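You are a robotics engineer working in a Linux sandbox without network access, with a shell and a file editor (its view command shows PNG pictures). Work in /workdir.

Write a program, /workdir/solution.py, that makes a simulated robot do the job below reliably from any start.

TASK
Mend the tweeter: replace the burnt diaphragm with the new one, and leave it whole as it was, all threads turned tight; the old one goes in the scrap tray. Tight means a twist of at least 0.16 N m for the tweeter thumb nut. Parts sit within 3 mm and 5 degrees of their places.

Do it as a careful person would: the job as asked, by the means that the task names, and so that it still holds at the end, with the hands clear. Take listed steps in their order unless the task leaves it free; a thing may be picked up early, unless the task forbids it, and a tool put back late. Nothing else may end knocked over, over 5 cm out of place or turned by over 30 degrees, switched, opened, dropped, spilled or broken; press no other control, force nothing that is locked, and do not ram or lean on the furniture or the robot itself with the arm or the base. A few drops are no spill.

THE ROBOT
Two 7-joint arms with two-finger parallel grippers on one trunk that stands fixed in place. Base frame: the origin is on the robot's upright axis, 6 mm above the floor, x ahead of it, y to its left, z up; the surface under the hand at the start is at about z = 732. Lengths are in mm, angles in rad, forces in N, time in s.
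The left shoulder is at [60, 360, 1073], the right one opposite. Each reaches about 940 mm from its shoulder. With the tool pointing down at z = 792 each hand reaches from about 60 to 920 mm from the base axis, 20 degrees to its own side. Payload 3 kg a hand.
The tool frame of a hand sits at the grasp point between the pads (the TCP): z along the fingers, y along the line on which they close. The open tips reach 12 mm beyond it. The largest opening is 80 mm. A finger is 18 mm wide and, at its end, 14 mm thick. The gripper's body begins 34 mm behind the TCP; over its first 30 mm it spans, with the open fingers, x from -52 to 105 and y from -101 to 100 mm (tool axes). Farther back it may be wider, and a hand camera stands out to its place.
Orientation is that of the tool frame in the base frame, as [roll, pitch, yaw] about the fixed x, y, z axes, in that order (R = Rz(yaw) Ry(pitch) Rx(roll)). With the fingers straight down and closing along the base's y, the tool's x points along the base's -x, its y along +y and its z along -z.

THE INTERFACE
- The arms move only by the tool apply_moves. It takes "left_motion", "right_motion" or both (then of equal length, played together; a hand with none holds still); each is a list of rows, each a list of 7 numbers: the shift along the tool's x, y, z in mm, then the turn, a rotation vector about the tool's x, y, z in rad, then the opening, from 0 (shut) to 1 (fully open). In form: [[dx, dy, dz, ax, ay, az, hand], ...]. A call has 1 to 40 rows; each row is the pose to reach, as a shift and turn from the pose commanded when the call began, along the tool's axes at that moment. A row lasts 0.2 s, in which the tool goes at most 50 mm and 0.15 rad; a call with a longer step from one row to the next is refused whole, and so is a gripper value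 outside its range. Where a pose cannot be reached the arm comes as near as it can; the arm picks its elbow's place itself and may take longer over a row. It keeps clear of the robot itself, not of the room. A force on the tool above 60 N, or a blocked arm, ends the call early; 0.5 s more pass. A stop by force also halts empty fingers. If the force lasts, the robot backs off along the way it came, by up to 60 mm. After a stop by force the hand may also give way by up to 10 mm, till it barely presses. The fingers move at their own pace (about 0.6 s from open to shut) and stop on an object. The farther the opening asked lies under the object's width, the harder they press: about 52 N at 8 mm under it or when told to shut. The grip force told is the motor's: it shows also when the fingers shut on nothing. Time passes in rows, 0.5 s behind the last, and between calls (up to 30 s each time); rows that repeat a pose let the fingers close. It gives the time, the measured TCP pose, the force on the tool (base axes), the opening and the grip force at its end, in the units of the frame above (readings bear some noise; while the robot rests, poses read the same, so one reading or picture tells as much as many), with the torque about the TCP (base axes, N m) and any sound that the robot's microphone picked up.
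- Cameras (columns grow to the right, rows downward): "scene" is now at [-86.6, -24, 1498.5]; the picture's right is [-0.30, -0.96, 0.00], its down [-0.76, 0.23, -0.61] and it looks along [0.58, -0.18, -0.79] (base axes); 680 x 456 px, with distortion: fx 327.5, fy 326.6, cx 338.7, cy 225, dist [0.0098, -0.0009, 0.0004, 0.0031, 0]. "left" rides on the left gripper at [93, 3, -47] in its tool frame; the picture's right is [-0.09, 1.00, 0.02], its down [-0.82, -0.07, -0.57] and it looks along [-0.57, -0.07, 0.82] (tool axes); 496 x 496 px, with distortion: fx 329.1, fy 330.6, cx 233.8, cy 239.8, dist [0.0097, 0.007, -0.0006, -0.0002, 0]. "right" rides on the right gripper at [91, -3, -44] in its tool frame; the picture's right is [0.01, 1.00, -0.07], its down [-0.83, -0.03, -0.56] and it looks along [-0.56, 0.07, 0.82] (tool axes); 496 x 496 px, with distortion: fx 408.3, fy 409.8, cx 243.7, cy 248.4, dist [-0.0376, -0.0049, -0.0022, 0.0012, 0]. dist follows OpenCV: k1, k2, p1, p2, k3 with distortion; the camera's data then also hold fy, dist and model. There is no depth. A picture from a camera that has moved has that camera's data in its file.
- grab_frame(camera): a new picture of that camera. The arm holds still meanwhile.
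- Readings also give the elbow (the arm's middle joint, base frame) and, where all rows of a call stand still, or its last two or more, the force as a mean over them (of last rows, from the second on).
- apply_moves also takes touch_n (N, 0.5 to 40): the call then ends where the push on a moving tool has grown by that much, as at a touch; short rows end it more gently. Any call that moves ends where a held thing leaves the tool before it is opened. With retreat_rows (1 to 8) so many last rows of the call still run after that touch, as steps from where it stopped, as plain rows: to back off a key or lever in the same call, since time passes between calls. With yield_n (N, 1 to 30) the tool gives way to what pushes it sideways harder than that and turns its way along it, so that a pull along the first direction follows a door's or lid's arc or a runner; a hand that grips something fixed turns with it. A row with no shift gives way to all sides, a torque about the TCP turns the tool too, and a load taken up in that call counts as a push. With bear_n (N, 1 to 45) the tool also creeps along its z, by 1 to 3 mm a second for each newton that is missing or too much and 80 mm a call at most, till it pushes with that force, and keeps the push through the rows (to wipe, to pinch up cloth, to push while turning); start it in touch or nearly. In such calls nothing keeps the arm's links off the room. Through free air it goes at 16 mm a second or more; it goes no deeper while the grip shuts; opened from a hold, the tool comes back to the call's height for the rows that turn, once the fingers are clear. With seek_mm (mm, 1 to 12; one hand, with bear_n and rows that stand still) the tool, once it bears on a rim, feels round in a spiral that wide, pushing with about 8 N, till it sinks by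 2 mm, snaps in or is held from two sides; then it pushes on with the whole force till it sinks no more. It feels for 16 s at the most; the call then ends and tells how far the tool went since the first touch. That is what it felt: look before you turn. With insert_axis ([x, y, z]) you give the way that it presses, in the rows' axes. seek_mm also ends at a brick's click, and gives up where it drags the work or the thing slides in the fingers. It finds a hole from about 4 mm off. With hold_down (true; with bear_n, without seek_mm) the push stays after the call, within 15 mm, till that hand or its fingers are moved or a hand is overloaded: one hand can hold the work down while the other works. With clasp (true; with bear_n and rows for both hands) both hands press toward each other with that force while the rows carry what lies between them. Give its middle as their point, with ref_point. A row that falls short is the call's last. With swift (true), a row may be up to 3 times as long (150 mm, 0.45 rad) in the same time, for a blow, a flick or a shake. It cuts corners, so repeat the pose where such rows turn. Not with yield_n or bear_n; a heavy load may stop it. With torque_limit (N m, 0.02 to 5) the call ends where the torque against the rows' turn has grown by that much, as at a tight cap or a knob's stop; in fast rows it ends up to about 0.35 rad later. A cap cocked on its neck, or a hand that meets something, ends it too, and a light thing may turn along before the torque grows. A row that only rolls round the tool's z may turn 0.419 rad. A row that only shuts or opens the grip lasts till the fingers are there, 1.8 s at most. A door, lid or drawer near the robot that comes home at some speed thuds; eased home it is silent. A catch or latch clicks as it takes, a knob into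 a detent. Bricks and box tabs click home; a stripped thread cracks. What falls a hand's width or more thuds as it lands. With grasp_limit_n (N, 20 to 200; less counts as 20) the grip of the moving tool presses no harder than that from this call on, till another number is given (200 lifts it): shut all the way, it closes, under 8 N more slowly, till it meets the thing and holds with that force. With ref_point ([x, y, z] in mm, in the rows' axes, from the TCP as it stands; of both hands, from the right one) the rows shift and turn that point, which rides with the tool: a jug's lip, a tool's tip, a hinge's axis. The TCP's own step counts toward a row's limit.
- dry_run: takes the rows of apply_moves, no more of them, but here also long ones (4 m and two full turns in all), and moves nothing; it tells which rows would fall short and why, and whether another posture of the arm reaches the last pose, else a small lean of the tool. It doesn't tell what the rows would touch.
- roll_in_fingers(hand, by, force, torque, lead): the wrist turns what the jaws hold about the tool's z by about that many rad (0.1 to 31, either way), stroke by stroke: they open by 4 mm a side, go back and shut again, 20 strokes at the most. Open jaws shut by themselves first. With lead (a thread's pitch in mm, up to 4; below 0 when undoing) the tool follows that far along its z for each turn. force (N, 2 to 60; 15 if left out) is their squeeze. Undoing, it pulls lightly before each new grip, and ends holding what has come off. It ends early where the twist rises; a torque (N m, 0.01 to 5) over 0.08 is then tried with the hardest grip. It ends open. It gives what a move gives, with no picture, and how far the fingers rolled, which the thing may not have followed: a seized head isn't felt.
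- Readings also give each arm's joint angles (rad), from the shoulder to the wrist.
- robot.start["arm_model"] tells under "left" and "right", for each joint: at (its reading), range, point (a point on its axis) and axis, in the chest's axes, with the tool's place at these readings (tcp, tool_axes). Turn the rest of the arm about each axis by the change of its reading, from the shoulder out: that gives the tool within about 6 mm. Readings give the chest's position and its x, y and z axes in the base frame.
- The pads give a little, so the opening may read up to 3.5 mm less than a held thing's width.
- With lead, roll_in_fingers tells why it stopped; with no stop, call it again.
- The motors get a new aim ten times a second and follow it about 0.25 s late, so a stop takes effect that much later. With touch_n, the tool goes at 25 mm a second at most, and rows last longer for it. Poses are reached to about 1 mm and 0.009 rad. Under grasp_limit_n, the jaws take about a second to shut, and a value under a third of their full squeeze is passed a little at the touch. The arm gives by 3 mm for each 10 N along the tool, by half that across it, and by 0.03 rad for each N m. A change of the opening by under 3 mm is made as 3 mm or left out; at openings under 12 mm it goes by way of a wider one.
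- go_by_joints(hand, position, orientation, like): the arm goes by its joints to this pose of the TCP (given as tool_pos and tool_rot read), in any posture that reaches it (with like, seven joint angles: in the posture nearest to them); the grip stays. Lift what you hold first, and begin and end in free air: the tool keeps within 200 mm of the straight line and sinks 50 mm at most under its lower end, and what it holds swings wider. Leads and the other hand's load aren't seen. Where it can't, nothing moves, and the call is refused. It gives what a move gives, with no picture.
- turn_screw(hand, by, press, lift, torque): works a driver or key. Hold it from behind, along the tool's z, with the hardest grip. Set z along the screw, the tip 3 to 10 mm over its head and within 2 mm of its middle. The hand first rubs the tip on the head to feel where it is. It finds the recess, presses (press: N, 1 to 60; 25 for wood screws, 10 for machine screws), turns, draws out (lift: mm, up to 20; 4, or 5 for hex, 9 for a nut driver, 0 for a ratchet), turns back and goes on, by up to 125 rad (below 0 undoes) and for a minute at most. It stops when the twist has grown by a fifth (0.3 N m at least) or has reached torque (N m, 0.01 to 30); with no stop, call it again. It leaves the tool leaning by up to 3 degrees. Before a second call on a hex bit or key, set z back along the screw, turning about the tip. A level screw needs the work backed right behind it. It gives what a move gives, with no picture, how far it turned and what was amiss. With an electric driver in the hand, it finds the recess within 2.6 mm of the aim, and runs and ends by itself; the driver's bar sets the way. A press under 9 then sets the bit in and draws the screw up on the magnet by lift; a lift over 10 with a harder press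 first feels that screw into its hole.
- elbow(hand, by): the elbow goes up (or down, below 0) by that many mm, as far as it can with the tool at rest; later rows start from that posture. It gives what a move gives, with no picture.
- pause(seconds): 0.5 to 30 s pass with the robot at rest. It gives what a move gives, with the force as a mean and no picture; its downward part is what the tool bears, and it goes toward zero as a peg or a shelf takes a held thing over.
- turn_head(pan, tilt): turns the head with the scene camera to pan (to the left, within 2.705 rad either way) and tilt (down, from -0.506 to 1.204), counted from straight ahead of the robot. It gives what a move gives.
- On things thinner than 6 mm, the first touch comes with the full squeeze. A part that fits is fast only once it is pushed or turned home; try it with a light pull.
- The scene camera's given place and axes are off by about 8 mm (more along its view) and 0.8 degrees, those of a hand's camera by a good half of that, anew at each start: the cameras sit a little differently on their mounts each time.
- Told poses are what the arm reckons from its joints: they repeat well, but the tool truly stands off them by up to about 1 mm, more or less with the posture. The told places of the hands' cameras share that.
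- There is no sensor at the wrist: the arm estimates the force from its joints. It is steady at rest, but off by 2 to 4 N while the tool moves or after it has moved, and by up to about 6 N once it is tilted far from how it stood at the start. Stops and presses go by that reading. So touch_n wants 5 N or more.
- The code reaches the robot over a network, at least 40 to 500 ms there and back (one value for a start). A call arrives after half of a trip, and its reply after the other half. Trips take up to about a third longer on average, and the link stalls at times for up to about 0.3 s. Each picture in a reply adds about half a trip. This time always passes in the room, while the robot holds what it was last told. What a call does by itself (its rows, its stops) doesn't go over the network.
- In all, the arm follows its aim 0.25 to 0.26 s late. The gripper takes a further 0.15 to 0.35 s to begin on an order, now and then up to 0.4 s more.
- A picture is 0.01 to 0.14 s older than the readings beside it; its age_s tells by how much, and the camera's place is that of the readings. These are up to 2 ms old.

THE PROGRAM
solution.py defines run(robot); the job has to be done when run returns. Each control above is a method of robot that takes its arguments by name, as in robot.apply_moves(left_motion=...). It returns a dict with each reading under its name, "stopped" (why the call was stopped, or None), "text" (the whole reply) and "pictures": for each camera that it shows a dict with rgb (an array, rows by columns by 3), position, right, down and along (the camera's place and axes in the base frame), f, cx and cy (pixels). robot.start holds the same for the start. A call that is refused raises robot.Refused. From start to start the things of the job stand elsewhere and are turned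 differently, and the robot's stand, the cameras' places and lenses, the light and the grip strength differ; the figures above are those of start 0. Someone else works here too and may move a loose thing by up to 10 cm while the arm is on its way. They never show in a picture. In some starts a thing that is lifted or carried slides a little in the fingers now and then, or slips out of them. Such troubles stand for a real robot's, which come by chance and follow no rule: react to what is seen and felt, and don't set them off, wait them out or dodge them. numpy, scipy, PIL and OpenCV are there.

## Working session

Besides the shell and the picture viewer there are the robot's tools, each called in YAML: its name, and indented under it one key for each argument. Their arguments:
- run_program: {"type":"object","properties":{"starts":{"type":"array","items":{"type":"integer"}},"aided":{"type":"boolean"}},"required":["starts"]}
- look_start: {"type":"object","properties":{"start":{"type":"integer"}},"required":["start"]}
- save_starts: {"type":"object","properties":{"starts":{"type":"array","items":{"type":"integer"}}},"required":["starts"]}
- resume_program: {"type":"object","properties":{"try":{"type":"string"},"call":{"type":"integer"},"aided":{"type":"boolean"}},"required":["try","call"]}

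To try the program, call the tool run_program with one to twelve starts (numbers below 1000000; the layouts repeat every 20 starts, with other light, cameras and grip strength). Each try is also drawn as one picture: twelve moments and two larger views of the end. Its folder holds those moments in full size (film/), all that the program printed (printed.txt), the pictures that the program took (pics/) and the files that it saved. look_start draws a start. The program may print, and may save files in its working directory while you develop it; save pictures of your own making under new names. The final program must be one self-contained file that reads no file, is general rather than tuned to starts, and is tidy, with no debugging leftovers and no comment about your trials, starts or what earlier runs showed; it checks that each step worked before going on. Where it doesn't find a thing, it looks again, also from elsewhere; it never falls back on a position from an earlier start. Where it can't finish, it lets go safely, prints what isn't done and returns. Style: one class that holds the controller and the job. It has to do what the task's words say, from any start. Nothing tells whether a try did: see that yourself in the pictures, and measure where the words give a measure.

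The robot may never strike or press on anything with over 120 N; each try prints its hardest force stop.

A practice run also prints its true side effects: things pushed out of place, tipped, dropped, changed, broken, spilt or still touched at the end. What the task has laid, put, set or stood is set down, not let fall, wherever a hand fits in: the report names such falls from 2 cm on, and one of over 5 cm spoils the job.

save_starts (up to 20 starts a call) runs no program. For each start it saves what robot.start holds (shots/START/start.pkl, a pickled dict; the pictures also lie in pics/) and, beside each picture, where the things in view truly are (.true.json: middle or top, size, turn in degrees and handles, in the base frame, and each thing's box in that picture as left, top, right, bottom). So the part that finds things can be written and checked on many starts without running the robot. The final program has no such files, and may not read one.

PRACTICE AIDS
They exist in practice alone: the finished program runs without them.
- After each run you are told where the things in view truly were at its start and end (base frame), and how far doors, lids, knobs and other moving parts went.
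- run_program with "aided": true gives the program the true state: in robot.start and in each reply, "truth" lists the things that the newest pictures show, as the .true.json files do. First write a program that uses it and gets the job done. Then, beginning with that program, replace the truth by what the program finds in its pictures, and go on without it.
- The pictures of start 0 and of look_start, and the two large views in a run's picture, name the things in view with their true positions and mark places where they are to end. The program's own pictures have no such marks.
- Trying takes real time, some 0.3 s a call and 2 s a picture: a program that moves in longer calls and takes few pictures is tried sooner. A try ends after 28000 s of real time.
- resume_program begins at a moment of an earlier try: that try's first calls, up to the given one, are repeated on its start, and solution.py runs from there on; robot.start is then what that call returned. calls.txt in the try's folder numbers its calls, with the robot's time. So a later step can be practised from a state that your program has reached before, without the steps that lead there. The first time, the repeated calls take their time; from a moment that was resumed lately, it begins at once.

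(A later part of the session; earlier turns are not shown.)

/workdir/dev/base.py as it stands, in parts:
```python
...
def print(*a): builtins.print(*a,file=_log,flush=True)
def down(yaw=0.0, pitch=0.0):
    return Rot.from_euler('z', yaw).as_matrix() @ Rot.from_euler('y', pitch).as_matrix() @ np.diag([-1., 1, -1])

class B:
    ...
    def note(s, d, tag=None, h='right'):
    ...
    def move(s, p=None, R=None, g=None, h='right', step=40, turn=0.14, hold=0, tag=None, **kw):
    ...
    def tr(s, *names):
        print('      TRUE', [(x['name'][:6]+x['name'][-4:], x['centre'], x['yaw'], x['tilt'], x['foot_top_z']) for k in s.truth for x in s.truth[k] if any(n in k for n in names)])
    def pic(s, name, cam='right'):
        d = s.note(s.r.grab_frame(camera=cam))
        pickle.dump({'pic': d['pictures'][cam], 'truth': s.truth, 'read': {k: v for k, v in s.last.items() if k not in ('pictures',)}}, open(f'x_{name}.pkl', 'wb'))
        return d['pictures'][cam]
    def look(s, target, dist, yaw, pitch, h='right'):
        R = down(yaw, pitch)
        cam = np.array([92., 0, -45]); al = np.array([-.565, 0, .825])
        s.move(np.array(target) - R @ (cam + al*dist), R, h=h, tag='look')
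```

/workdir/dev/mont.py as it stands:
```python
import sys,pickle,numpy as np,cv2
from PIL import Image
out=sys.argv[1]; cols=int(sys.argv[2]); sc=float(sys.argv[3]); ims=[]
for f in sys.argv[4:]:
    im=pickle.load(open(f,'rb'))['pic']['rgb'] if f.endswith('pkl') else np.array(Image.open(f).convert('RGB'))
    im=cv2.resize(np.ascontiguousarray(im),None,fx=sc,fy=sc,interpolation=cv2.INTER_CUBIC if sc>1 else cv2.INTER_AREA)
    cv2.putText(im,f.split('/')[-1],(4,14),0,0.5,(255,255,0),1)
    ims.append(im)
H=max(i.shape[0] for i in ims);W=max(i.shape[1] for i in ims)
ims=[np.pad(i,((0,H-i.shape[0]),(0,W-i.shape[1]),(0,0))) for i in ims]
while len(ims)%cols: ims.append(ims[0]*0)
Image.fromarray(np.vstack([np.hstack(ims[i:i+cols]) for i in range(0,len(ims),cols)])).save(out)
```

```bash
cd /workdir; cat > dev/sl.sh <<'EOF'
sed -E "s/\.0,/,/g; s/\.0\]/]/g;s/STOP None//; s/r \[[-0-9.]+, [-0-9.]+, ([-0-9.]+)\]/y \1/; s/M \[[-0-9.]+, [-0-9.]+, ([-0-9.]+)\]/M \1/; s/\] \[[^]]*\] M/] M/; s/'tweete nut', //g; s/, \[[0-9]+, [0-9]+\]\)/)/g; s/, /,/g; s/ +/ /g"
EOF
for r in $(ls -d runs/*_start0 | tail -1); do echo $r; cat $r/log.txt | grep -v "^look" | sh dev/sl.sh | cut -c1-220; done
```

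```text
runs/008_start0
at nut t 18.2 p [606.4,5.3,807.4] y -1.505 F [-2.1,0.2,0.6] M 0.16 gap 29.2 0.1 
pull4 t 79.4 p [608,4.4,811.3] y -1.502 F [4.7,0.3,-6.2] M 0.13 gap 21.4 52.0 
pull5 t 92.4 p [608.1,3.9,811.9] y -1.497 F [4.3,-1.7,-6.5] M 0.12 gap 21.1 52.1 
pull6 t 106.3 p [607.5,4.9,815.2] y -1.499 F [1.4,-3.1,-0.9] M 0.19 gap 21.1 52.1 
pull7 t 119.9 p [607.5,4.5,816.2] y -1.499 F [2,-0.8,-0.8] M 0.1 gap 21.4 51.7 
 TRUE [([607,6,799],-91,1),([545,-63,791],-149,0)]
set t 131.0 p [440,11.9,764] y 3.138 F [-2.1,-2.2,5.2] M 0.26 gap 21.4 52.0 
relax t 132.1 p [439.8,11.3,763.9] y 3.138 F [-1.5,-0.7,2.8] M 0.26 gap 21.4 52.1 
 TRUE [('horn tgnet',[576,-29,760],-132,0),([441,11,747],174,0),([545,-63,791],-149,0)]
at nut t 143.4 p [545.4,-63.7,806.9] y -1.51 F [-1.1,-0.3,0.1] M 0.28 gap 29.2 0.0 
pull4 t 202.7 p [545.5,-64,810.7] y -1.503 F [1.8,1.1,-6.6] M 0.01 gap 21.4 52.0 
pull5 t 215.5 p [545.7,-63.8,811.9] y -1.505 F [0.5,0.8,-5.8] M 0.09 gap 21.4 51.6 
pull6 t 228.0 p [545.1,-63.9,815] y -1.506 F [-0.6,-1,-0.9] M 0.05 gap 21.4 51.8 
pull7 t 241.4 p [544.8,-63.5,815] y -1.51 F [-0.5,-0.7,-1.3] M 0.14 gap 21.1 52.1 
pull8 t 254.7 p [545.3,-63.3,816.3] y -1.505 F [-0.5,-1,-1] M 0.03 gap 21.1 52.1 
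pull9 t 267.8 p [545,-63.9,817.2] y -1.504 F [-0.5,-0.6,-0.5] M -0.1 gap 21.1 51.3 
pull10 t 280.6 p [545,-63.6,817.7] y -1.506 F [-1.8,-0.2,-1] M 0.09 gap 21.4 51.7 
 TRUE [([441,11,747],174,0),([545,-64,796],-4,1)]
set t 293.3 p [440.3,-57.9,765.9] y -3.138 F [-1.2,-0.8,0.3] M 0.14 gap 21.4 52.1 STOP stopped in row 8 (right hand): the force on the tool changed by as much as was asked; the commanded pose now lies on the row's line,a
 ["stopped in row 8 (right hand): the force on the tool changed by as much as was asked; the commanded pose now lies on the row's line,as far along as the tool got"]
relax t 294.4 p [439.6,-59.1,765.9] y -3.138 F [-1,-0.9,-0.1] M 0.17 gap 21.4 51.8 
 TRUE [('horn tgnet',[575,-29,760],-131,0),([441,11,747],174,0),([439,-59,747],-98,0)]
REAL 381.2458155155182
at cover t 310.5 p [575.5,-30.4,808.6] y 2.405 F [-0.6,0.2,0.3] M 0.1 gap 51.5 0.1 
grip t 312.5 p [575.7,-30.4,808.9] y 2.405 F [-0.6,0,0.4] M 0.09 gap 35.5 51.9 
lift t 316.6 p [575.7,-30,833.4] y 2.405 F [-0.7,-0.7,-1.8] M 0.1 gap 35.9 52.0 
 TRUE [('horn tgnet',[575,-29,760],-131,0),('throatover',[575,-30,817],-132,0),('burnt ragm',[576,-30,777],-132,0)]
lift t 318.2 p [575.8,-30.2,853.4] y 2.405 F [-1,-0.8,-2.4] M 0.19 gap 35.9 52.2 
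set t 325.0 p [439.4,-159.2,771.9] y 2.405 F [-0.4,-1.1,0.1] M 0.1 gap 35.9 52.2 STOP stopped in row 9 (right hand): the force on the tool changed by as much as was asked; the commanded pose now lies on the row's line,as
 ["stopped in row 9 (right hand): the force on the tool changed by as much as was asked; the commanded pose now lies on the row's line,as far along as the tool got"]
zero t 326.1 p [439.3,-159.2,771.9] y 2.405 F [-0.7,-1.4,-0.1] M 0.09 gap 35.9 51.8 
up5 t 327.2 p [438.7,-159.3,776.2] y 2.405 F [-0.5,-1.5,-1.3] M 0.04 gap 35.9 51.8 
down4 t 328.3 p [438.8,-159.1,772.9] y 2.405 F [-0.7,-1.6,-1.1] M 0.14 gap 35.9 51.4 
clear t 331.9 p [440.6,-157.9,869.1] y 2.405 F [-1.2,-0.2,-0.1] M 0.16 gap 51.1 0.1 
 TRUE [('throatover',[438,-159,755],-131,0)]
at old t 344.9 p [576.4,-28.6,784.7] y -2.302 F [-2.3,-0.9,0.5] M 0.05 gap 67.1 0.0 
grip t 346.8 p [576.5,-28.7,785] y -2.304 F [-2,-1,0.3] M 0.06 gap 54.6 25.0 
lift t 349.2 p [576.5,-28.9,788.6] y -2.304 F [-1.4,-1.2,-0.4] M 0.07 gap 54.6 24.7 
lift t 350.9 p [576.4,-29,796.7] y -2.304 F [-0.9,-1.2,-0.8] M 0.14 gap 54.6 25.6 
 TRUE [('horn tgnet',[575,-29,760],-131,0),('burnt ragm',[576,-30,788],-132,0)]
lift t 352.2 p [576.1,-28.7,870.7] y -2.304 F [-1.2,-2.1,-0.1] M -0.08 gap 54.6 24.9 
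set t 360.0 p [510,-276.7,752.4] y 3.14 F [-0.4,-0.9,5.3] M 0.06 gap 54.6 25.6 
 TRUE [('burnt ragm',[509,-277,744],-180,0),('scrap tray',[510,-276,743],33,0)]
at new t 382.7 p [364,-278,748.5] y 3.142 F [-0.4,-1,0.3] M 0.09 gap 71.8 0.1 
grip t 384.8 p [364,-278,748.4] y 3.142 F [-0.4,-1.1,0.2] M 0.09 gap 54.2 25.2 
 TRUE [('horn tgnet',[575,-29,760],-131,0),('new diragm',[576,-29,787],-170,0)]
set t 398.1 p [575.4,-28.9,785.6] y -2.305 F [0.4,-0.7,0.4] M 0.02 gap 54.2 25.3 STOP stopped in row 11 (right hand): the force on the tool changed by as much as was asked; the commanded pose now lies on the row's line,a
 ["stopped in row 11 (right hand): the force on the tool changed by as much as was asked; the commanded pose now lies on the row's line,as far along as the tool got"]
 TRUE [('horn tgnet',[575,-29,760],-131,0),('new diragm',[575,-29,777],-170,0)]
 TRUE [('horn tgnet',[575,-29,760],-131,0),('new diragm',[575,-29,777],-170,0)]
at cover t 413.7 p [439.9,-158.6,770.8] y 2.412 F [-0.4,-0.6,0.8] M 0 gap 51.1 0.0 
grip t 415.7 p [439.9,-158.6,770.9] y 2.412 F [-0.5,-0.6,0.6] M 0.03 gap 35.9 52.0 
 TRUE [('horn tgnet',[575,-29,760],-131,0),('throatover',[576,-29,817],-132,0)]
set t 427.8 p [576.6,-28.8,808.1] y 2.41 F [-0.3,-1.2,0.5] M 0.1 gap 35.9 52.3 STOP stopped in row 28 (right hand): the force on the tool changed by as much as was asked; the commanded pose now lies on the row's line,as 
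 ["stopped in row 28 (right hand): the force on the tool changed by as much as was asked; the commanded pose now lies on the row's line,as far along as the tool got"]
 TRUE [('horn tgnet',[575,-29,760],-131,0),('throatover',[576,-29,792],-131,0)]
 TRUE [('horn tgnet',[575,-29,760],-131,0),('throatover',[576,-29,792],-131,0)]
REAL 487.6860234737396
grip t 437.5 p [439.7,11.8,764.1] y -3.14 F [-0.8,0,-0.4] M -0.02 gap 21.4 51.5 
over t 442.3 p [607.1,6,825.7] y -3.103 F [0.1,-1.1,0.1] M 0.1 gap 21.4 52.2 
 TRUE [('horn tgnet',[575,-29,760],-131,0),([608,6,809],176,0),([439,-59,747],-98,0)]
set t 445.6 p [606.2,6.2,819.8] y -3.103 F [0.3,-1.7,0.4] M 0.14 gap 21.4 52.4 STOP stopped in row 9 (right hand): the force on the tool changed by as much as was asked; the commanded pose now lies on the row's line,as f
 ["stopped in row 9 (right hand): the force on the tool changed by as much as was asked; the commanded pose now lies on the row's line,as far along as the tool got"]
 TRUE [([607,6,803],176,0),([439,-59,747],-98,0)]
seek t 448.4 p [605.3,5.1,813.2] y -3.103 F [-1.1,-2,1.9] M 0.05 gap 21.4 51.8 STOP stopped in row 3 (right hand): it sank and bears again,or is held from two sides; the commanded pose is now the measured one
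 ['the right tool went since the first touch: [-1.2,-1.1,-6.5]','stopped in row 3 (right hand): it sank and bears again,or is held from two sides; the commanded pose is now the measured one']
 TRUE [([606,5,796],176,0),([439,-59,747],-98,0)]
open t 449.9 p [605.3,5.1,813.3] y -3.103 F [-0.9,-1.5,0.9] M 0.05 gap 29.2 0.0 
 TRUE [([606,5,796],176,0),([439,-59,747],-98,0)]
on0 t 463.3 p [607.9,5.3,811.7] y -3.11 F [0.5,-3.7,1.2] M 0.1 gap 21.4 19.9 
 TRUE [([606,5,795],-104,0),([439,-59,747],-98,0)]
on1 t 475.8 p [607.7,5.2,810.7] y -3.11 F [1.1,-3.1,0.4] M -0.11 gap 21.4 18.6 
 TRUE [([606,5,795],-16,0),([439,-59,747],-98,0)]
on2 t 488.4 p [607.8,5.5,809.9] y -3.11 F [0.8,-2.3,1.1] M -0.09 gap 21.8 18.8 
 TRUE [([606,5,794],70,0),([439,-59,747],-98,0)]
on3 t 500.9 p [608,5.4,809.7] y -3.105 F [1.2,-0.4,0.6] M 0.11 gap 21.8 18.4 
 TRUE [([606,5,793],154,0),([439,-59,747],-98,0)]
on4 t 513.8 p [608.1,5.3,809.2] y -3.108 F [1.4,-1.4,0.7] M 0.08 gap 21.8 18.2 
 TRUE [([606,5,792],-123,0),([439,-59,747],-98,0)]
on5 t 526.6 p [607.6,5.5,807.8] y -3.109 F [0.4,-3.6,1.1] M 0.09 gap 21.4 19.3 
 TRUE [([607,5,792],-42,0),([439,-59,747],-98,0)]
 open t 528.5 p [607.2,6.2,807.9] y -3.109 F [-0.8,-1.8,1.3] M 0.13 gap 29.6 0.2 
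slow0 t 538.3 p [607.9,5.5,808.1] y -3.109 F [1.9,-0.5,0.9] M 0.12 gap 21.4 19.2 
 TRUE [('horn tgnet',[576,-29,760],-132,0),([606,5,791],-134,0),([439,-59,747],-98,0)]
 open t 540.1 p [607.7,5.7,808.1] y -3.105 F [-1.2,-0.8,1.1] M 0.17 gap 29.2 0.1 
slow1 t 549.8 p [607.6,5.4,807.6] y -3.11 F [0.8,-2.5,0.5] M 0 gap 21.4 18.8 
 TRUE [('horn tgnet',[576,-29,760],-132,0),([606,5,791],135,0),([439,-59,747],-98,0)]
 open t 551.6 p [607.2,6.5,807.7] y -3.102 F [-1.1,0,0.6] M -0.04 gap 29.6 0.0 
slow2 t 561.4 p [607.8,5.4,807.8] y -3.105 F [3,-0.9,1] M 0.04 gap 21.4 18.0 
 TRUE [('horn tgnet',[576,-29,760],-132,0),([606,5,791],44,0),([439,-59,747],-98,0)]
 open t 563.0 p [607.3,6.1,807.6] y -3.105 F [-0.9,0.5,0.7] M 0.03 gap 29.6 0.0 
slow3 t 570.6 p [607.3,6.1,807.1] y -1.721 F [-1.3,0.2,-0.1] M -0.01 gap 21.4 18.7 STOP stopped in row 3 (right hand): the torque grew by the amount asked; the commanded pose is now the measured one
 ['stopped in row 3 (right hand): the torque grew by the amount asked; the commanded pose is now the measured one']
 TRUE [('horn tgnet',[576,-29,760],-132,0),([606,5,791],32,0),([439,-59,747],-98,0)]
 open t 572.6 p [607.3,6.1,807.1] y -1.721 F [-1.2,-0.2,0.1] M -0.01 gap 29.6 0.0 
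slow4 t 580.1 p [607.5,5.4,806.7] y -3.103 F [3.2,-0.9,-0.7] M 0.12 gap 21.8 19.3 
 TRUE [('horn tgnet',[576,-29,760],-132,0),([606,5,790],-60,0),([439,-59,747],-98,0)]
 open t 581.4 p [607,6.4,807.3] y -3.105 F [-0.4,-0.1,0.2] M 0.07 gap 30.0 0.0 
slow5 t 591.5 p [608,5.5,806.8] y -3.112 F [3.5,-0.8,0.5] M 0.24 gap 21.8 18.6 
 TRUE [('horn tgnet',[576,-29,760],-132,0),([606,5,790],-153,0),([439,-59,747],-98,0)]
 open t 593.4 p [606.7,5.6,806.8] y -3.103 F [-0.1,-0.5,0.5] M 0.22 gap 30.0 0.2 
slow6 t 604.1 p [606.9,5.3,806.7] y -3.063 F [-1,-1.8,1.1] M -0.13 gap 21.8 18.9 STOP stopped in row 12 (right hand): the torque grew by the amount asked; the commanded pose is now the measured one
 ['stopped in row 12 (right hand): the torque grew by the amount asked; the commanded pose is now the measured one']
 TRUE [('horn tgnet',[576,-29,760],-132,0),([606,5,790],118,0),([439,-59,747],-98,0)]
 open t 605.6 p [606.9,5.3,806.7] y -3.061 F [-0.4,-1.5,0.8] M -0.03 gap 29.6 0.1 
slow7 t 613.3 p [607.3,6.1,806.9] y -1.735 F [-1.1,-1.9,1.7] M -0.13 gap 21.8 16.3 STOP stopped in row 3 (right hand): the torque grew by the amount asked; the commanded pose is now the measured one
 ['stopped in row 3 (right hand): the torque grew by the amount asked; the commanded pose is now the measured one']
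 TRUE [('horn tgnet',[576,-29,760],-132,0),([607,5,790],121,0),([439,-59,747],-98,0)]
 open t 614.8 p [607.3,6.1,806.9] y -1.733 F [-0.6,-1.1,1.4] M -0.05 gap 29.6 0.1 
slow8 t 620.6 p [607.1,5.9,806.6] y -1.559 F [-1.1,2.1,0.7] M -0.02 gap 21.8 18.6 STOP stopped in row 2 (right hand): the torque grew by the amount asked; the commanded pose is now the measured one
 ['stopped in row 2 (right hand): the torque grew by the amount asked; the commanded pose is now the measured one']
 TRUE [('horn tgnet',[576,-29,760],-132,0),([607,5,790],126,0),([439,-59,747],-98,0)]
 open t 622.2 p [607.1,5.5,806.4] y -1.559 F [-1.3,-0.4,0.7] M 0.04 gap 30.0 0.1 
slow9 t 627.4 p [606.9,5.9,806.9] y -1.569 F [-0.8,2.3,2] M -0.06 gap 21.8 18.5 STOP stopped in row 2 (right hand): the torque grew by the amount asked; the commanded pose is now the measured one
 ['stopped in row 2 (right hand): the torque grew by the amount asked; the commanded pose is now the measured one']
 TRUE [('horn tgnet',[576,-29,760],-132,0),([607,5,790],128,0),([439,-59,747],-98,0)]
 open t 628.9 p [607.1,5.6,806.9] y -1.569 F [-1.1,0,2] M -0.01 gap 29.6 0.0 
slow10 t 634.8 p [607.1,5.9,806.9] y -1.864 F [0,-0.4,0.4] M 0 gap 21.4 16.5 STOP stopped in row 4 (right hand): the torque grew by the amount asked; the commanded pose is now the measured one
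 ['stopped in row 4 (right hand): the torque grew by the amount asked; the commanded pose is now the measured one']
 TRUE [('horn tgnet',[576,-29,760],-132,0),([607,5,790],119,0),([439,-59,747],-98,0)]
 open t 636.3 p [607.1,5.9,806.9] y -1.862 F [-0.3,-0.6,0.3] M 0.06 gap 29.6 0.0 
slow11 t 641.9 p [606.9,5.9,806.9] y -1.534 F [-1.2,-1.4,2.1] M 0.11 gap 21.8 19.1 STOP stopped in row 2 (right hand): the torque grew by the amount asked; the commanded pose is now the measured one
 ['stopped in row 2 (right hand): the torque grew by the amount asked; the commanded pose is now the measured one']
 TRUE [('horn tgnet',[576,-29,760],-132,0),([607,5,790],126,0),([439,-59,747],-98,0)]
REAL 752.1617062091827
```

```bash
cd /workdir; cat runs/008_start5/log.txt | grep -v "^look\|^     \[" | sh dev/sl.sh | sed -E 's/STOP stopped in row ([0-9]+) \(right hand\): (.{14}).*/STOP \1 \2/; s/,\(\[440,-164,758\],19,0\)//' | sed -n '1,16p;/^over/,$p' | grep -v "open t" | cut -c1-160; cd runs/008_start0; python3 ../../dev/mont.py ../../pics/a.png 4 0.9 x_{atnut0,nuthandb0,nutpark1,cov0,covhand,old0,old1,oldhand,tray2,seat0,seat2,newb,newover,in1,covover,nutover0}.pkl
```

```text
at nut t 15.8 p [588.6,-96.9,813.8] y -1.328 F [0.8,2.5,1.5] M 0.2 gap 28.1 0.0 
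pull4 t 74.8 p [589.2,-97.2,817.9] y -1.325 F [-0.2,1.4,-5.1] M 0.09 gap 19.5 41.2 
pull5 t 87.9 p [588.8,-96.9,818.4] y -1.328 F [-0.7,1.7,-7.7] M 0.26 gap 19.5 41.0 
pull6 t 100.8 p [589.1,-96.9,819.7] y -1.328 F [0.9,2.1,-4] M 0.32 gap 19.8 41.3 
pull7 t 113.3 p [588.8,-96.8,820.3] y -1.327 F [5.4,4,-4.2] M 0.08 gap 19.8 40.9 
pull8 t 126.8 p [588.9,-97.2,820.7] y -1.33 F [0.5,1.1,-8] M 0.09 gap 19.5 40.6 
pull9 t 140.0 p [589,-96.9,824.1] y -1.328 F [-2.3,1.3,-1.3] M 0.08 gap 19.5 40.9 
 TRUE [([589,-98,807],119,0),([545,-170,798],-121,0)]
set t 150.4 p [439.8,-93.4,774.8] y 3.14 F [0.1,-0.4,5.2] M -0.06 gap 19.5 41.3 
relax t 151.4 p [439.8,-93.5,774.8] y 3.14 F [0.9,-0.2,2] M -0.04 gap 19.5 41.1 
 TRUE [('horn tgnet',[567,-134,771],-121,0),([440,-94,758],15,0),([545,-170,798],-121,0)]
at nut t 161.9 p [543.6,-169.9,813.6] y -1.33 F [0.3,1.3,0.3] M 0.11 gap 27.3 0.0 
pull4 t 220.7 p [543,-168.8,817.5] y -1.321 F [0.5,3.4,-4.7] M 0.11 gap 19.5 40.8 
pull5 t 234.0 p [543.7,-170.1,818] y -1.326 F [0.3,2.6,-9.6] M 0.06 gap 19.5 41.4 
pull6 t 246.8 p [543.3,-169.5,818.9] y -1.323 F [-1.4,1.8,-4.3] M 0.25 gap 19.8 41.3 
pull7 t 259.7 p [543.4,-169.5,819.9] y -1.33 F [-0.8,1.9,-4] M 0.13 gap 19.8 40.9 
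over t 427.1 p [588.4,-96.1,831.7] y -2.923 F [-0.6,0,1.6] M 0.13 gap 19.5 41.3 
 TRUE [('horn tgnet',[565,-134,771],-121,0),([589,-97,814],28,0)]
set t 429.8 p [588.5,-96.6,828.4] y -2.923 F [-0.5,0.2,1.2] M 0.18 gap 19.5 41.0 STOP 7 the force on t
 TRUE [([589,-97,811],28,0)]
seek t 432.8 p [586.9,-97.1,822.5] y -2.923 F [-0.2,0.6,1.3] M 0.31 gap 19.5 41.1 STOP 3 it sank and be
 TRUE [([587,-98,804],28,0)]
 TRUE [([587,-98,804],28,0)]
on0 t 447.9 p [588.4,-97,818] y -2.934 F [-3.2,3.1,1.6] M 0.13 gap 20.0 19.5 
 TRUE [([589,-97,804],113,0)]
on1 t 460.2 p [588.9,-96.9,817.6] y -2.93 F [0.7,3.7,0.3] M 0.37 gap 20.0 20.3 
 TRUE [([589,-97,803],-163,0)]
on2 t 472.8 p [588.1,-96.2,816.7] y -2.938 F [-2.6,3.5,0.1] M 0.01 gap 20.3 20.1 
 TRUE [([589,-97,802],-81,0)]
on3 t 485.0 p [589.6,-97.1,816.2] y -2.937 F [2.2,4.6,1] M 0.12 gap 20.0 19.3 
 TRUE [([590,-97,802],3,0)]
on4 t 497.8 p [588.5,-96.7,815.8] y -2.936 F [-3.9,3.7,-0.5] M 0.2 gap 19.8 20.0 
 TRUE [([589,-97,801],84,0)]
on5 t 510.2 p [588.3,-96.6,815.1] y -2.937 F [-3.2,0.8,0] M 0.14 gap 20.0 19.5 
 TRUE [([589,-97,800],169,0)]
slow0 t 521.5 p [588.8,-96.7,814.7] y -2.522 F [-0.1,1.1,0.4] M -0.02 gap 20.0 19.4 STOP 10 the torque gre
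 TRUE [('horn tgnet',[566,-133,771],-123,0),([589,-97,800],101,0)]
slow1 t 529.6 p [589.5,-97.4,814.1] y -1.384 F [-0.7,-0.6,0.9] M 0.05 gap 20.3 19.3 STOP 2 the torque gre
 TRUE [('horn tgnet',[566,-133,771],-123,0),([589,-97,800],97,0)]
slow2 t 536.5 p [588.8,-97.1,814.1] y -1.604 F [2.1,1.3,0.2] M 0.18 gap 20.0 19.3 STOP 4 the torque gre
 TRUE [('horn tgnet',[566,-133,771],-122,0),([589,-97,800],81,0)]
slow3 t 543.4 p [588.9,-97,814.3] y -1.525 F [1.4,0.3,-0.6] M 0.01 gap 20.0 19.9 STOP 3 the torque gre
 TRUE [('horn tgnet',[566,-133,771],-122,0),([589,-97,800],70,0)]
slow4 t 550.3 p [588.9,-97.2,814] y -1.483 F [0.2,-0.2,1] M 0.11 gap 20.3 19.6 STOP 3 the torque gre
 TRUE [('horn tgnet',[566,-133,771],-122,0),([589,-97,800],61,0)]
slow5 t 557.1 p [588.8,-97.2,814.1] y -1.558 F [0.4,0.9,0.6] M 0.15 gap 19.8 20.0 STOP 3 the torque gre
 TRUE [('horn tgnet',[566,-133,771],-122,0),([589,-97,800],48,0)]
slow6 t 563.9 p [588.8,-97.2,814.3] y -1.501 F [-0.9,1.4,0.2] M 0.15 gap 20.3 20.2 STOP 3 the torque gre
 TRUE [('horn tgnet',[566,-133,771],-122,0),([589,-97,800],39,0)]
slow7 t 571.2 p [588.7,-97.3,814.4] y -1.655 F [0,1.3,0.2] M 0.16 gap 20.0 20.4 STOP 3 the torque gre
 TRUE [('horn tgnet',[566,-133,771],-122,0),([589,-97,800],20,0)]
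slow8 t 580.9 p [587.9,-96.3,814.2] y -2.929 F [-4.2,1.3,1.1] M 0.17 gap 20.0 20.0 
 TRUE [('horn tgnet',[566,-132,771],-123,0),([589,-97,800],-72,0)]
slow9 t 590.1 p [588.9,-96.9,814.3] y -1.434 F [0.2,2.2,0.4] M 0.2 gap 20.0 19.5 STOP 3 the torque gre
 TRUE [('horn tgnet',[566,-132,771],-123,0),([589,-97,799],-79,0)]
slow10 t 598.6 p [588,-96.3,814.1] y -2.93 F [-3,2.8,-0.3] M 0.28 gap 20.0 19.8 
 TRUE [('horn tgnet',[566,-132,771],-123,0),([589,-97,799],-170,0)]
slow11 t 607.5 p [589.2,-97.6,815] y -1.437 F [1.6,0.5,-1.1] M 0.23 gap 20.0 19.7 STOP 3 the torque gre
 TRUE [('horn tgnet',[566,-132,771],-123,0),([589,-97,799],-177,0)]
REAL 716.8074159622192
```

View /workdir/pics/a.png

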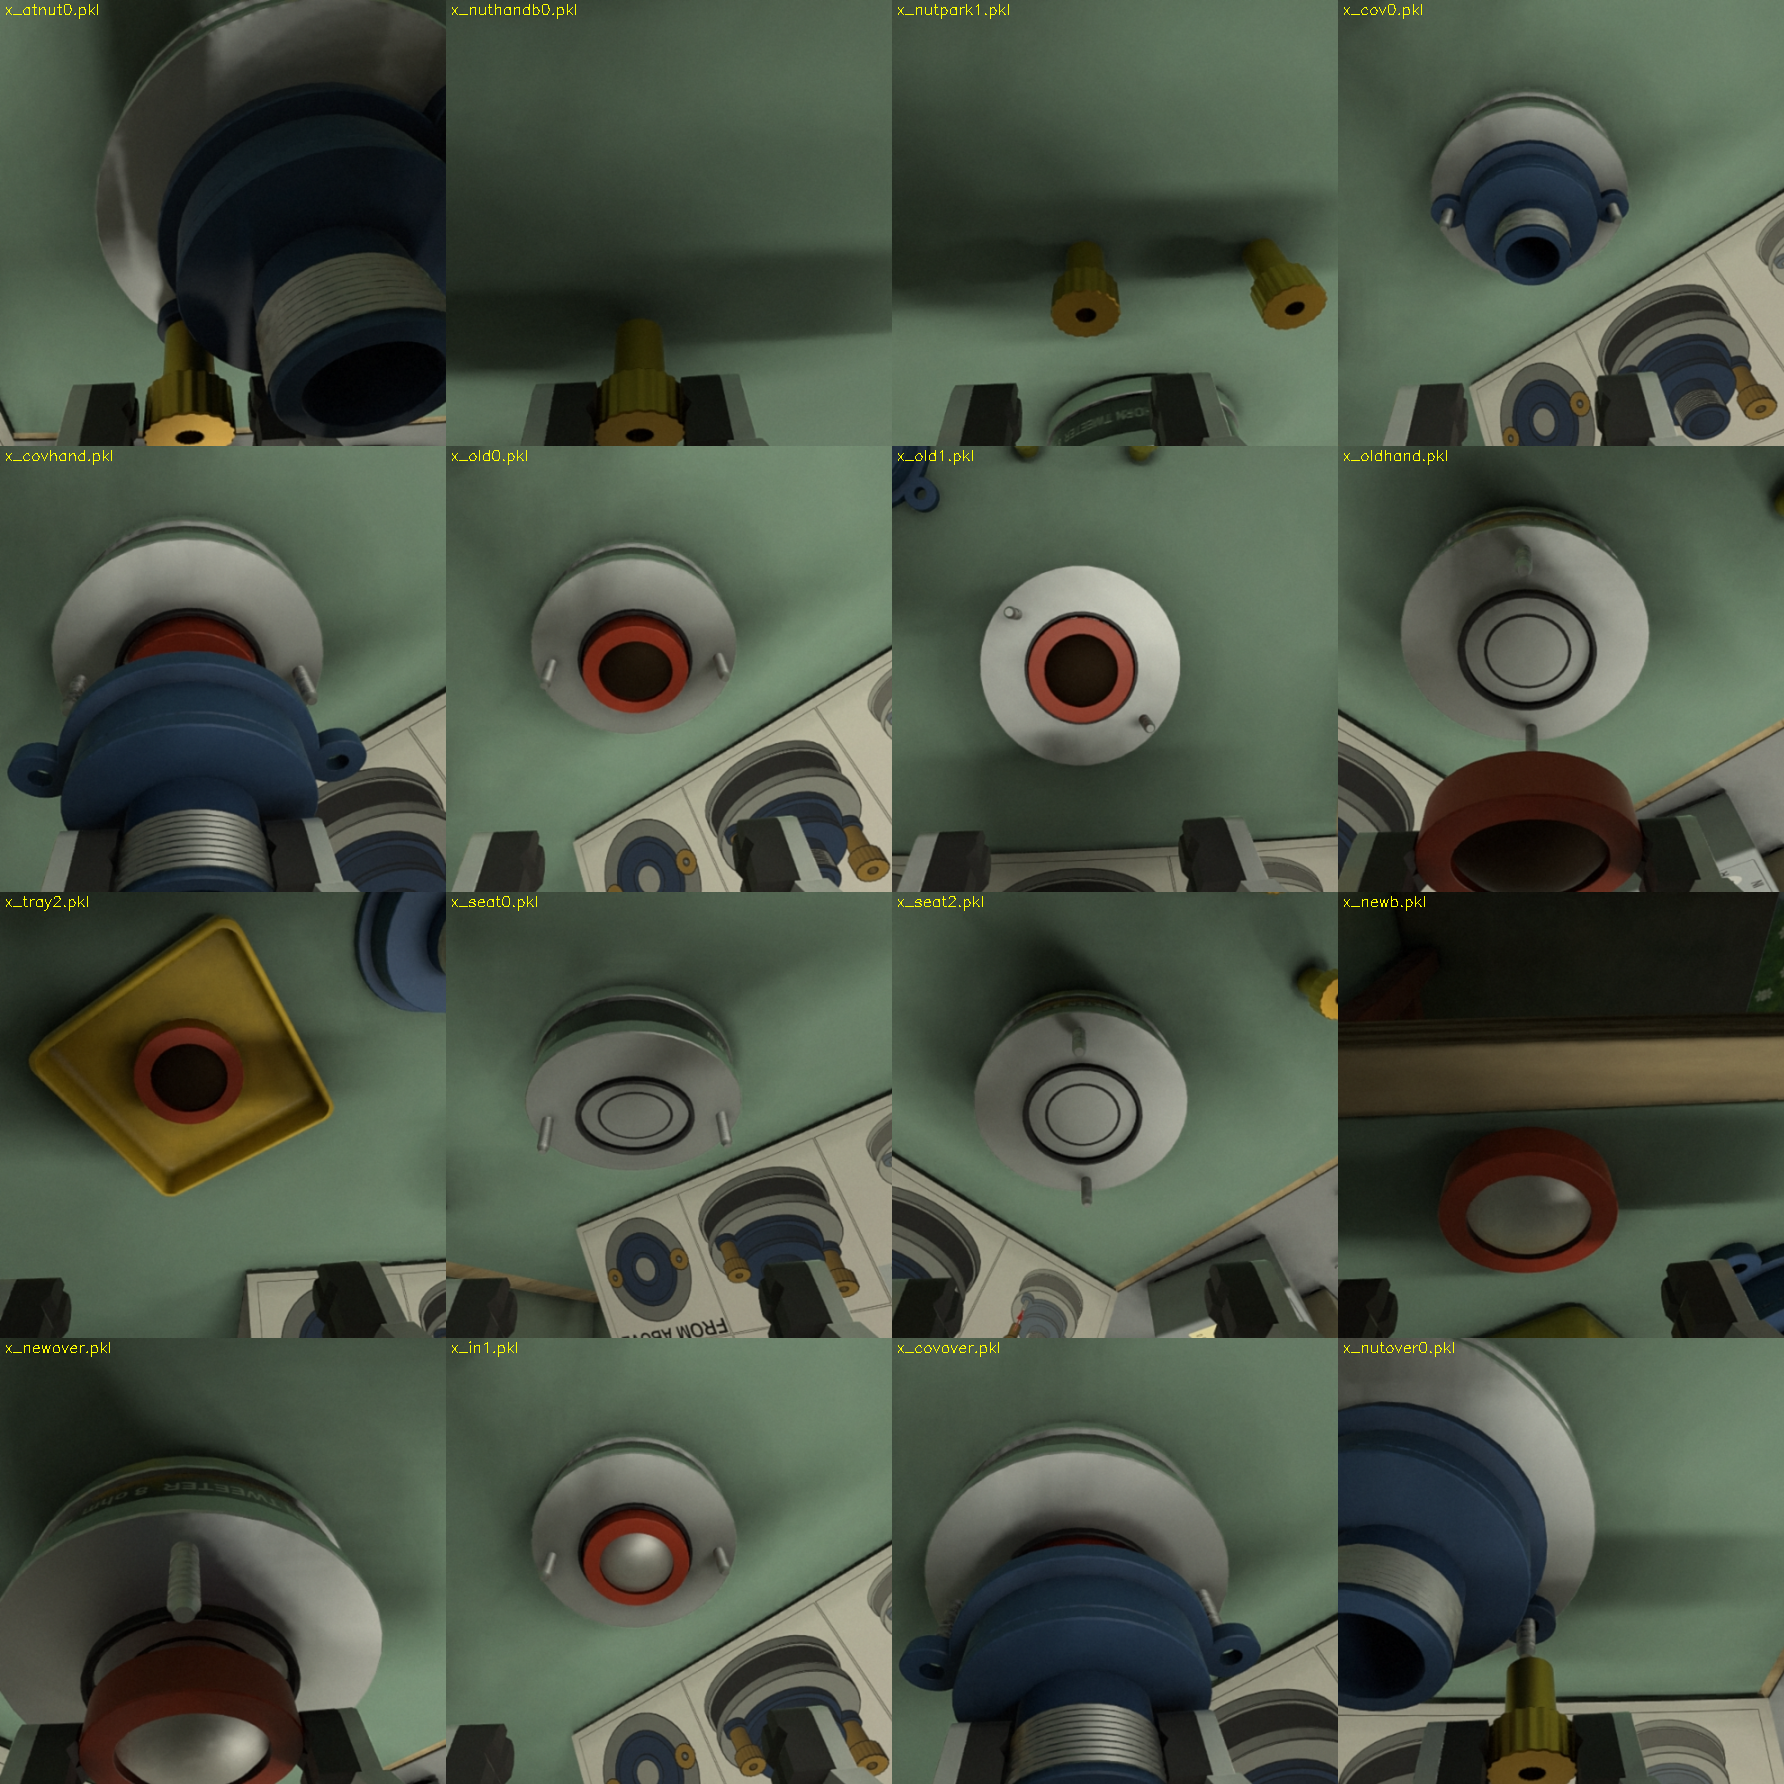

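```bash
cd /workdir; cp solution.py dev/aided1.py; cat dev/base.py - > solution.py <<'EOF'
import time
def run(robot):
    b = B(robot)
    b.move([400,330,1100],h='left')
    T=lambda n:b.truth[n][0]
    mag=T('horn tweeter magnet'); k=mag['size'][0]/100; c=np.array(mag['centre'][:2]); table=mag['centre'][2]-25.4*k; plate=table+32.4*k
    b.move([380,-420,1120]); b.pic('scene','scene')
    b.look([*c,plate+20],330,0,0.1); b.pic('far')
    for i,(y,p,d) in enumerate(((0,0,200),(-0.5,-0.4,190),(0.4,0.25,190),(1.6,0,190),(2.6,0,200))):
        b.look([*c,plate+20],d,y,p); b.pic(f'tw{i}')
    b.tr('magnet','new','tray')
    mag=T('horn tweeter magnet')
    nt=min(b.truth['tweeter thumb nut'],key=lambda x:abs(x['yaw']-mag['yaw']))
    n=np.array([*nt['centre'][:2],nt['foot_top_z'][1]+1.5]); yaw=np.radians(mag['yaw']%180); w=20*k
    def mz(n=3):
        o=[b.last['right_moment'][2]]
        for i in range(n-1): o.append(b.note(robot.pause(seconds=0.5))['right_moment'][2])
        return o
    def step(tag,a0,a1,lim,dz=0):
        b.move(g=0,grasp_limit_n=lim)
        if dz: b.move(n-[0,0,dz])
        b.move(R=down(yaw+a1),turn=0.1); d=b.last; m0=mz(); b.move(g=w+7); m1=mz(2)
        if dz: b.move(n)
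        x=min(b.truth['tweeter thumb nut'],key=lambda x:np.hypot(*(n[:2]-x['centre'][:2]))); m=T('horn tweeter magnet')
        print('S',tag,'nut',(x['yaw']-m['yaw']+180)%360-180,'mag',m['yaw']-mag['yaw'],m0,m1,'diff',round(np.mean(m0)-np.mean(m1),2),'grip',d['right_gripper_force'],'Fz',d['right_contact_force'][2],d['stopped'] or '',[l for l in d['text'].split('\n') if 'sound' in l or 'heard' in l or 'crack' in l] or '')
    b.move(n+[0,0,50],down(yaw+0.7),g=w+8); b.move(n,touch_n=8,tag='at')
    step('20N ',.7,.2,20)
    b.move(R=down(yaw+.6))
    step('full',.6,.4,200); step('full',.4,.2,200); b.pic('nut')
    step('down',.2,0,200,3); step('down',0,-.2,200,3)
    b.move(n+[0,0,90])
    nd=np.array(T('new diaphragm')['centre'][:2])
    b.move([*nd,table+150],down(0),g=49*k+16); b.pic('new'); b.tr('magnet','new','tray'); nd=np.array(T('new diaphragm')['centre'][:2]); b.move([*nd,table+50]); b.pic('newb'); b.tr('new')
    b.move([*nd,table+16],touch_n=8,tag='at new'); b.move(g=0,grasp_limit_n=25,tag='grip'); b.tr('new'); b.move([*nd,table+100],tag='up'); b.pic('newhand'); b.tr('new')
    b.move([*c,table+130],tag='carry'); b.tr('new'); b.move([*nd,table+100],tag='carry'); b.pic('newhand2'); b.tr('new'); b.move([*nd,table+16],touch_n=8); b.move(g=49*k+16); b.move([*nd,table+100]); b.tr('magnet','new','tray')
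EOF
sed -i 's/b.move(\[\*c,table+130\],tag=.carry.); /b.move([*nd,table+130]); b.move([*c,table+130],tag="carry"); b.move([*nd,table+130]); /' solution.py
```

```text
(no output)
```

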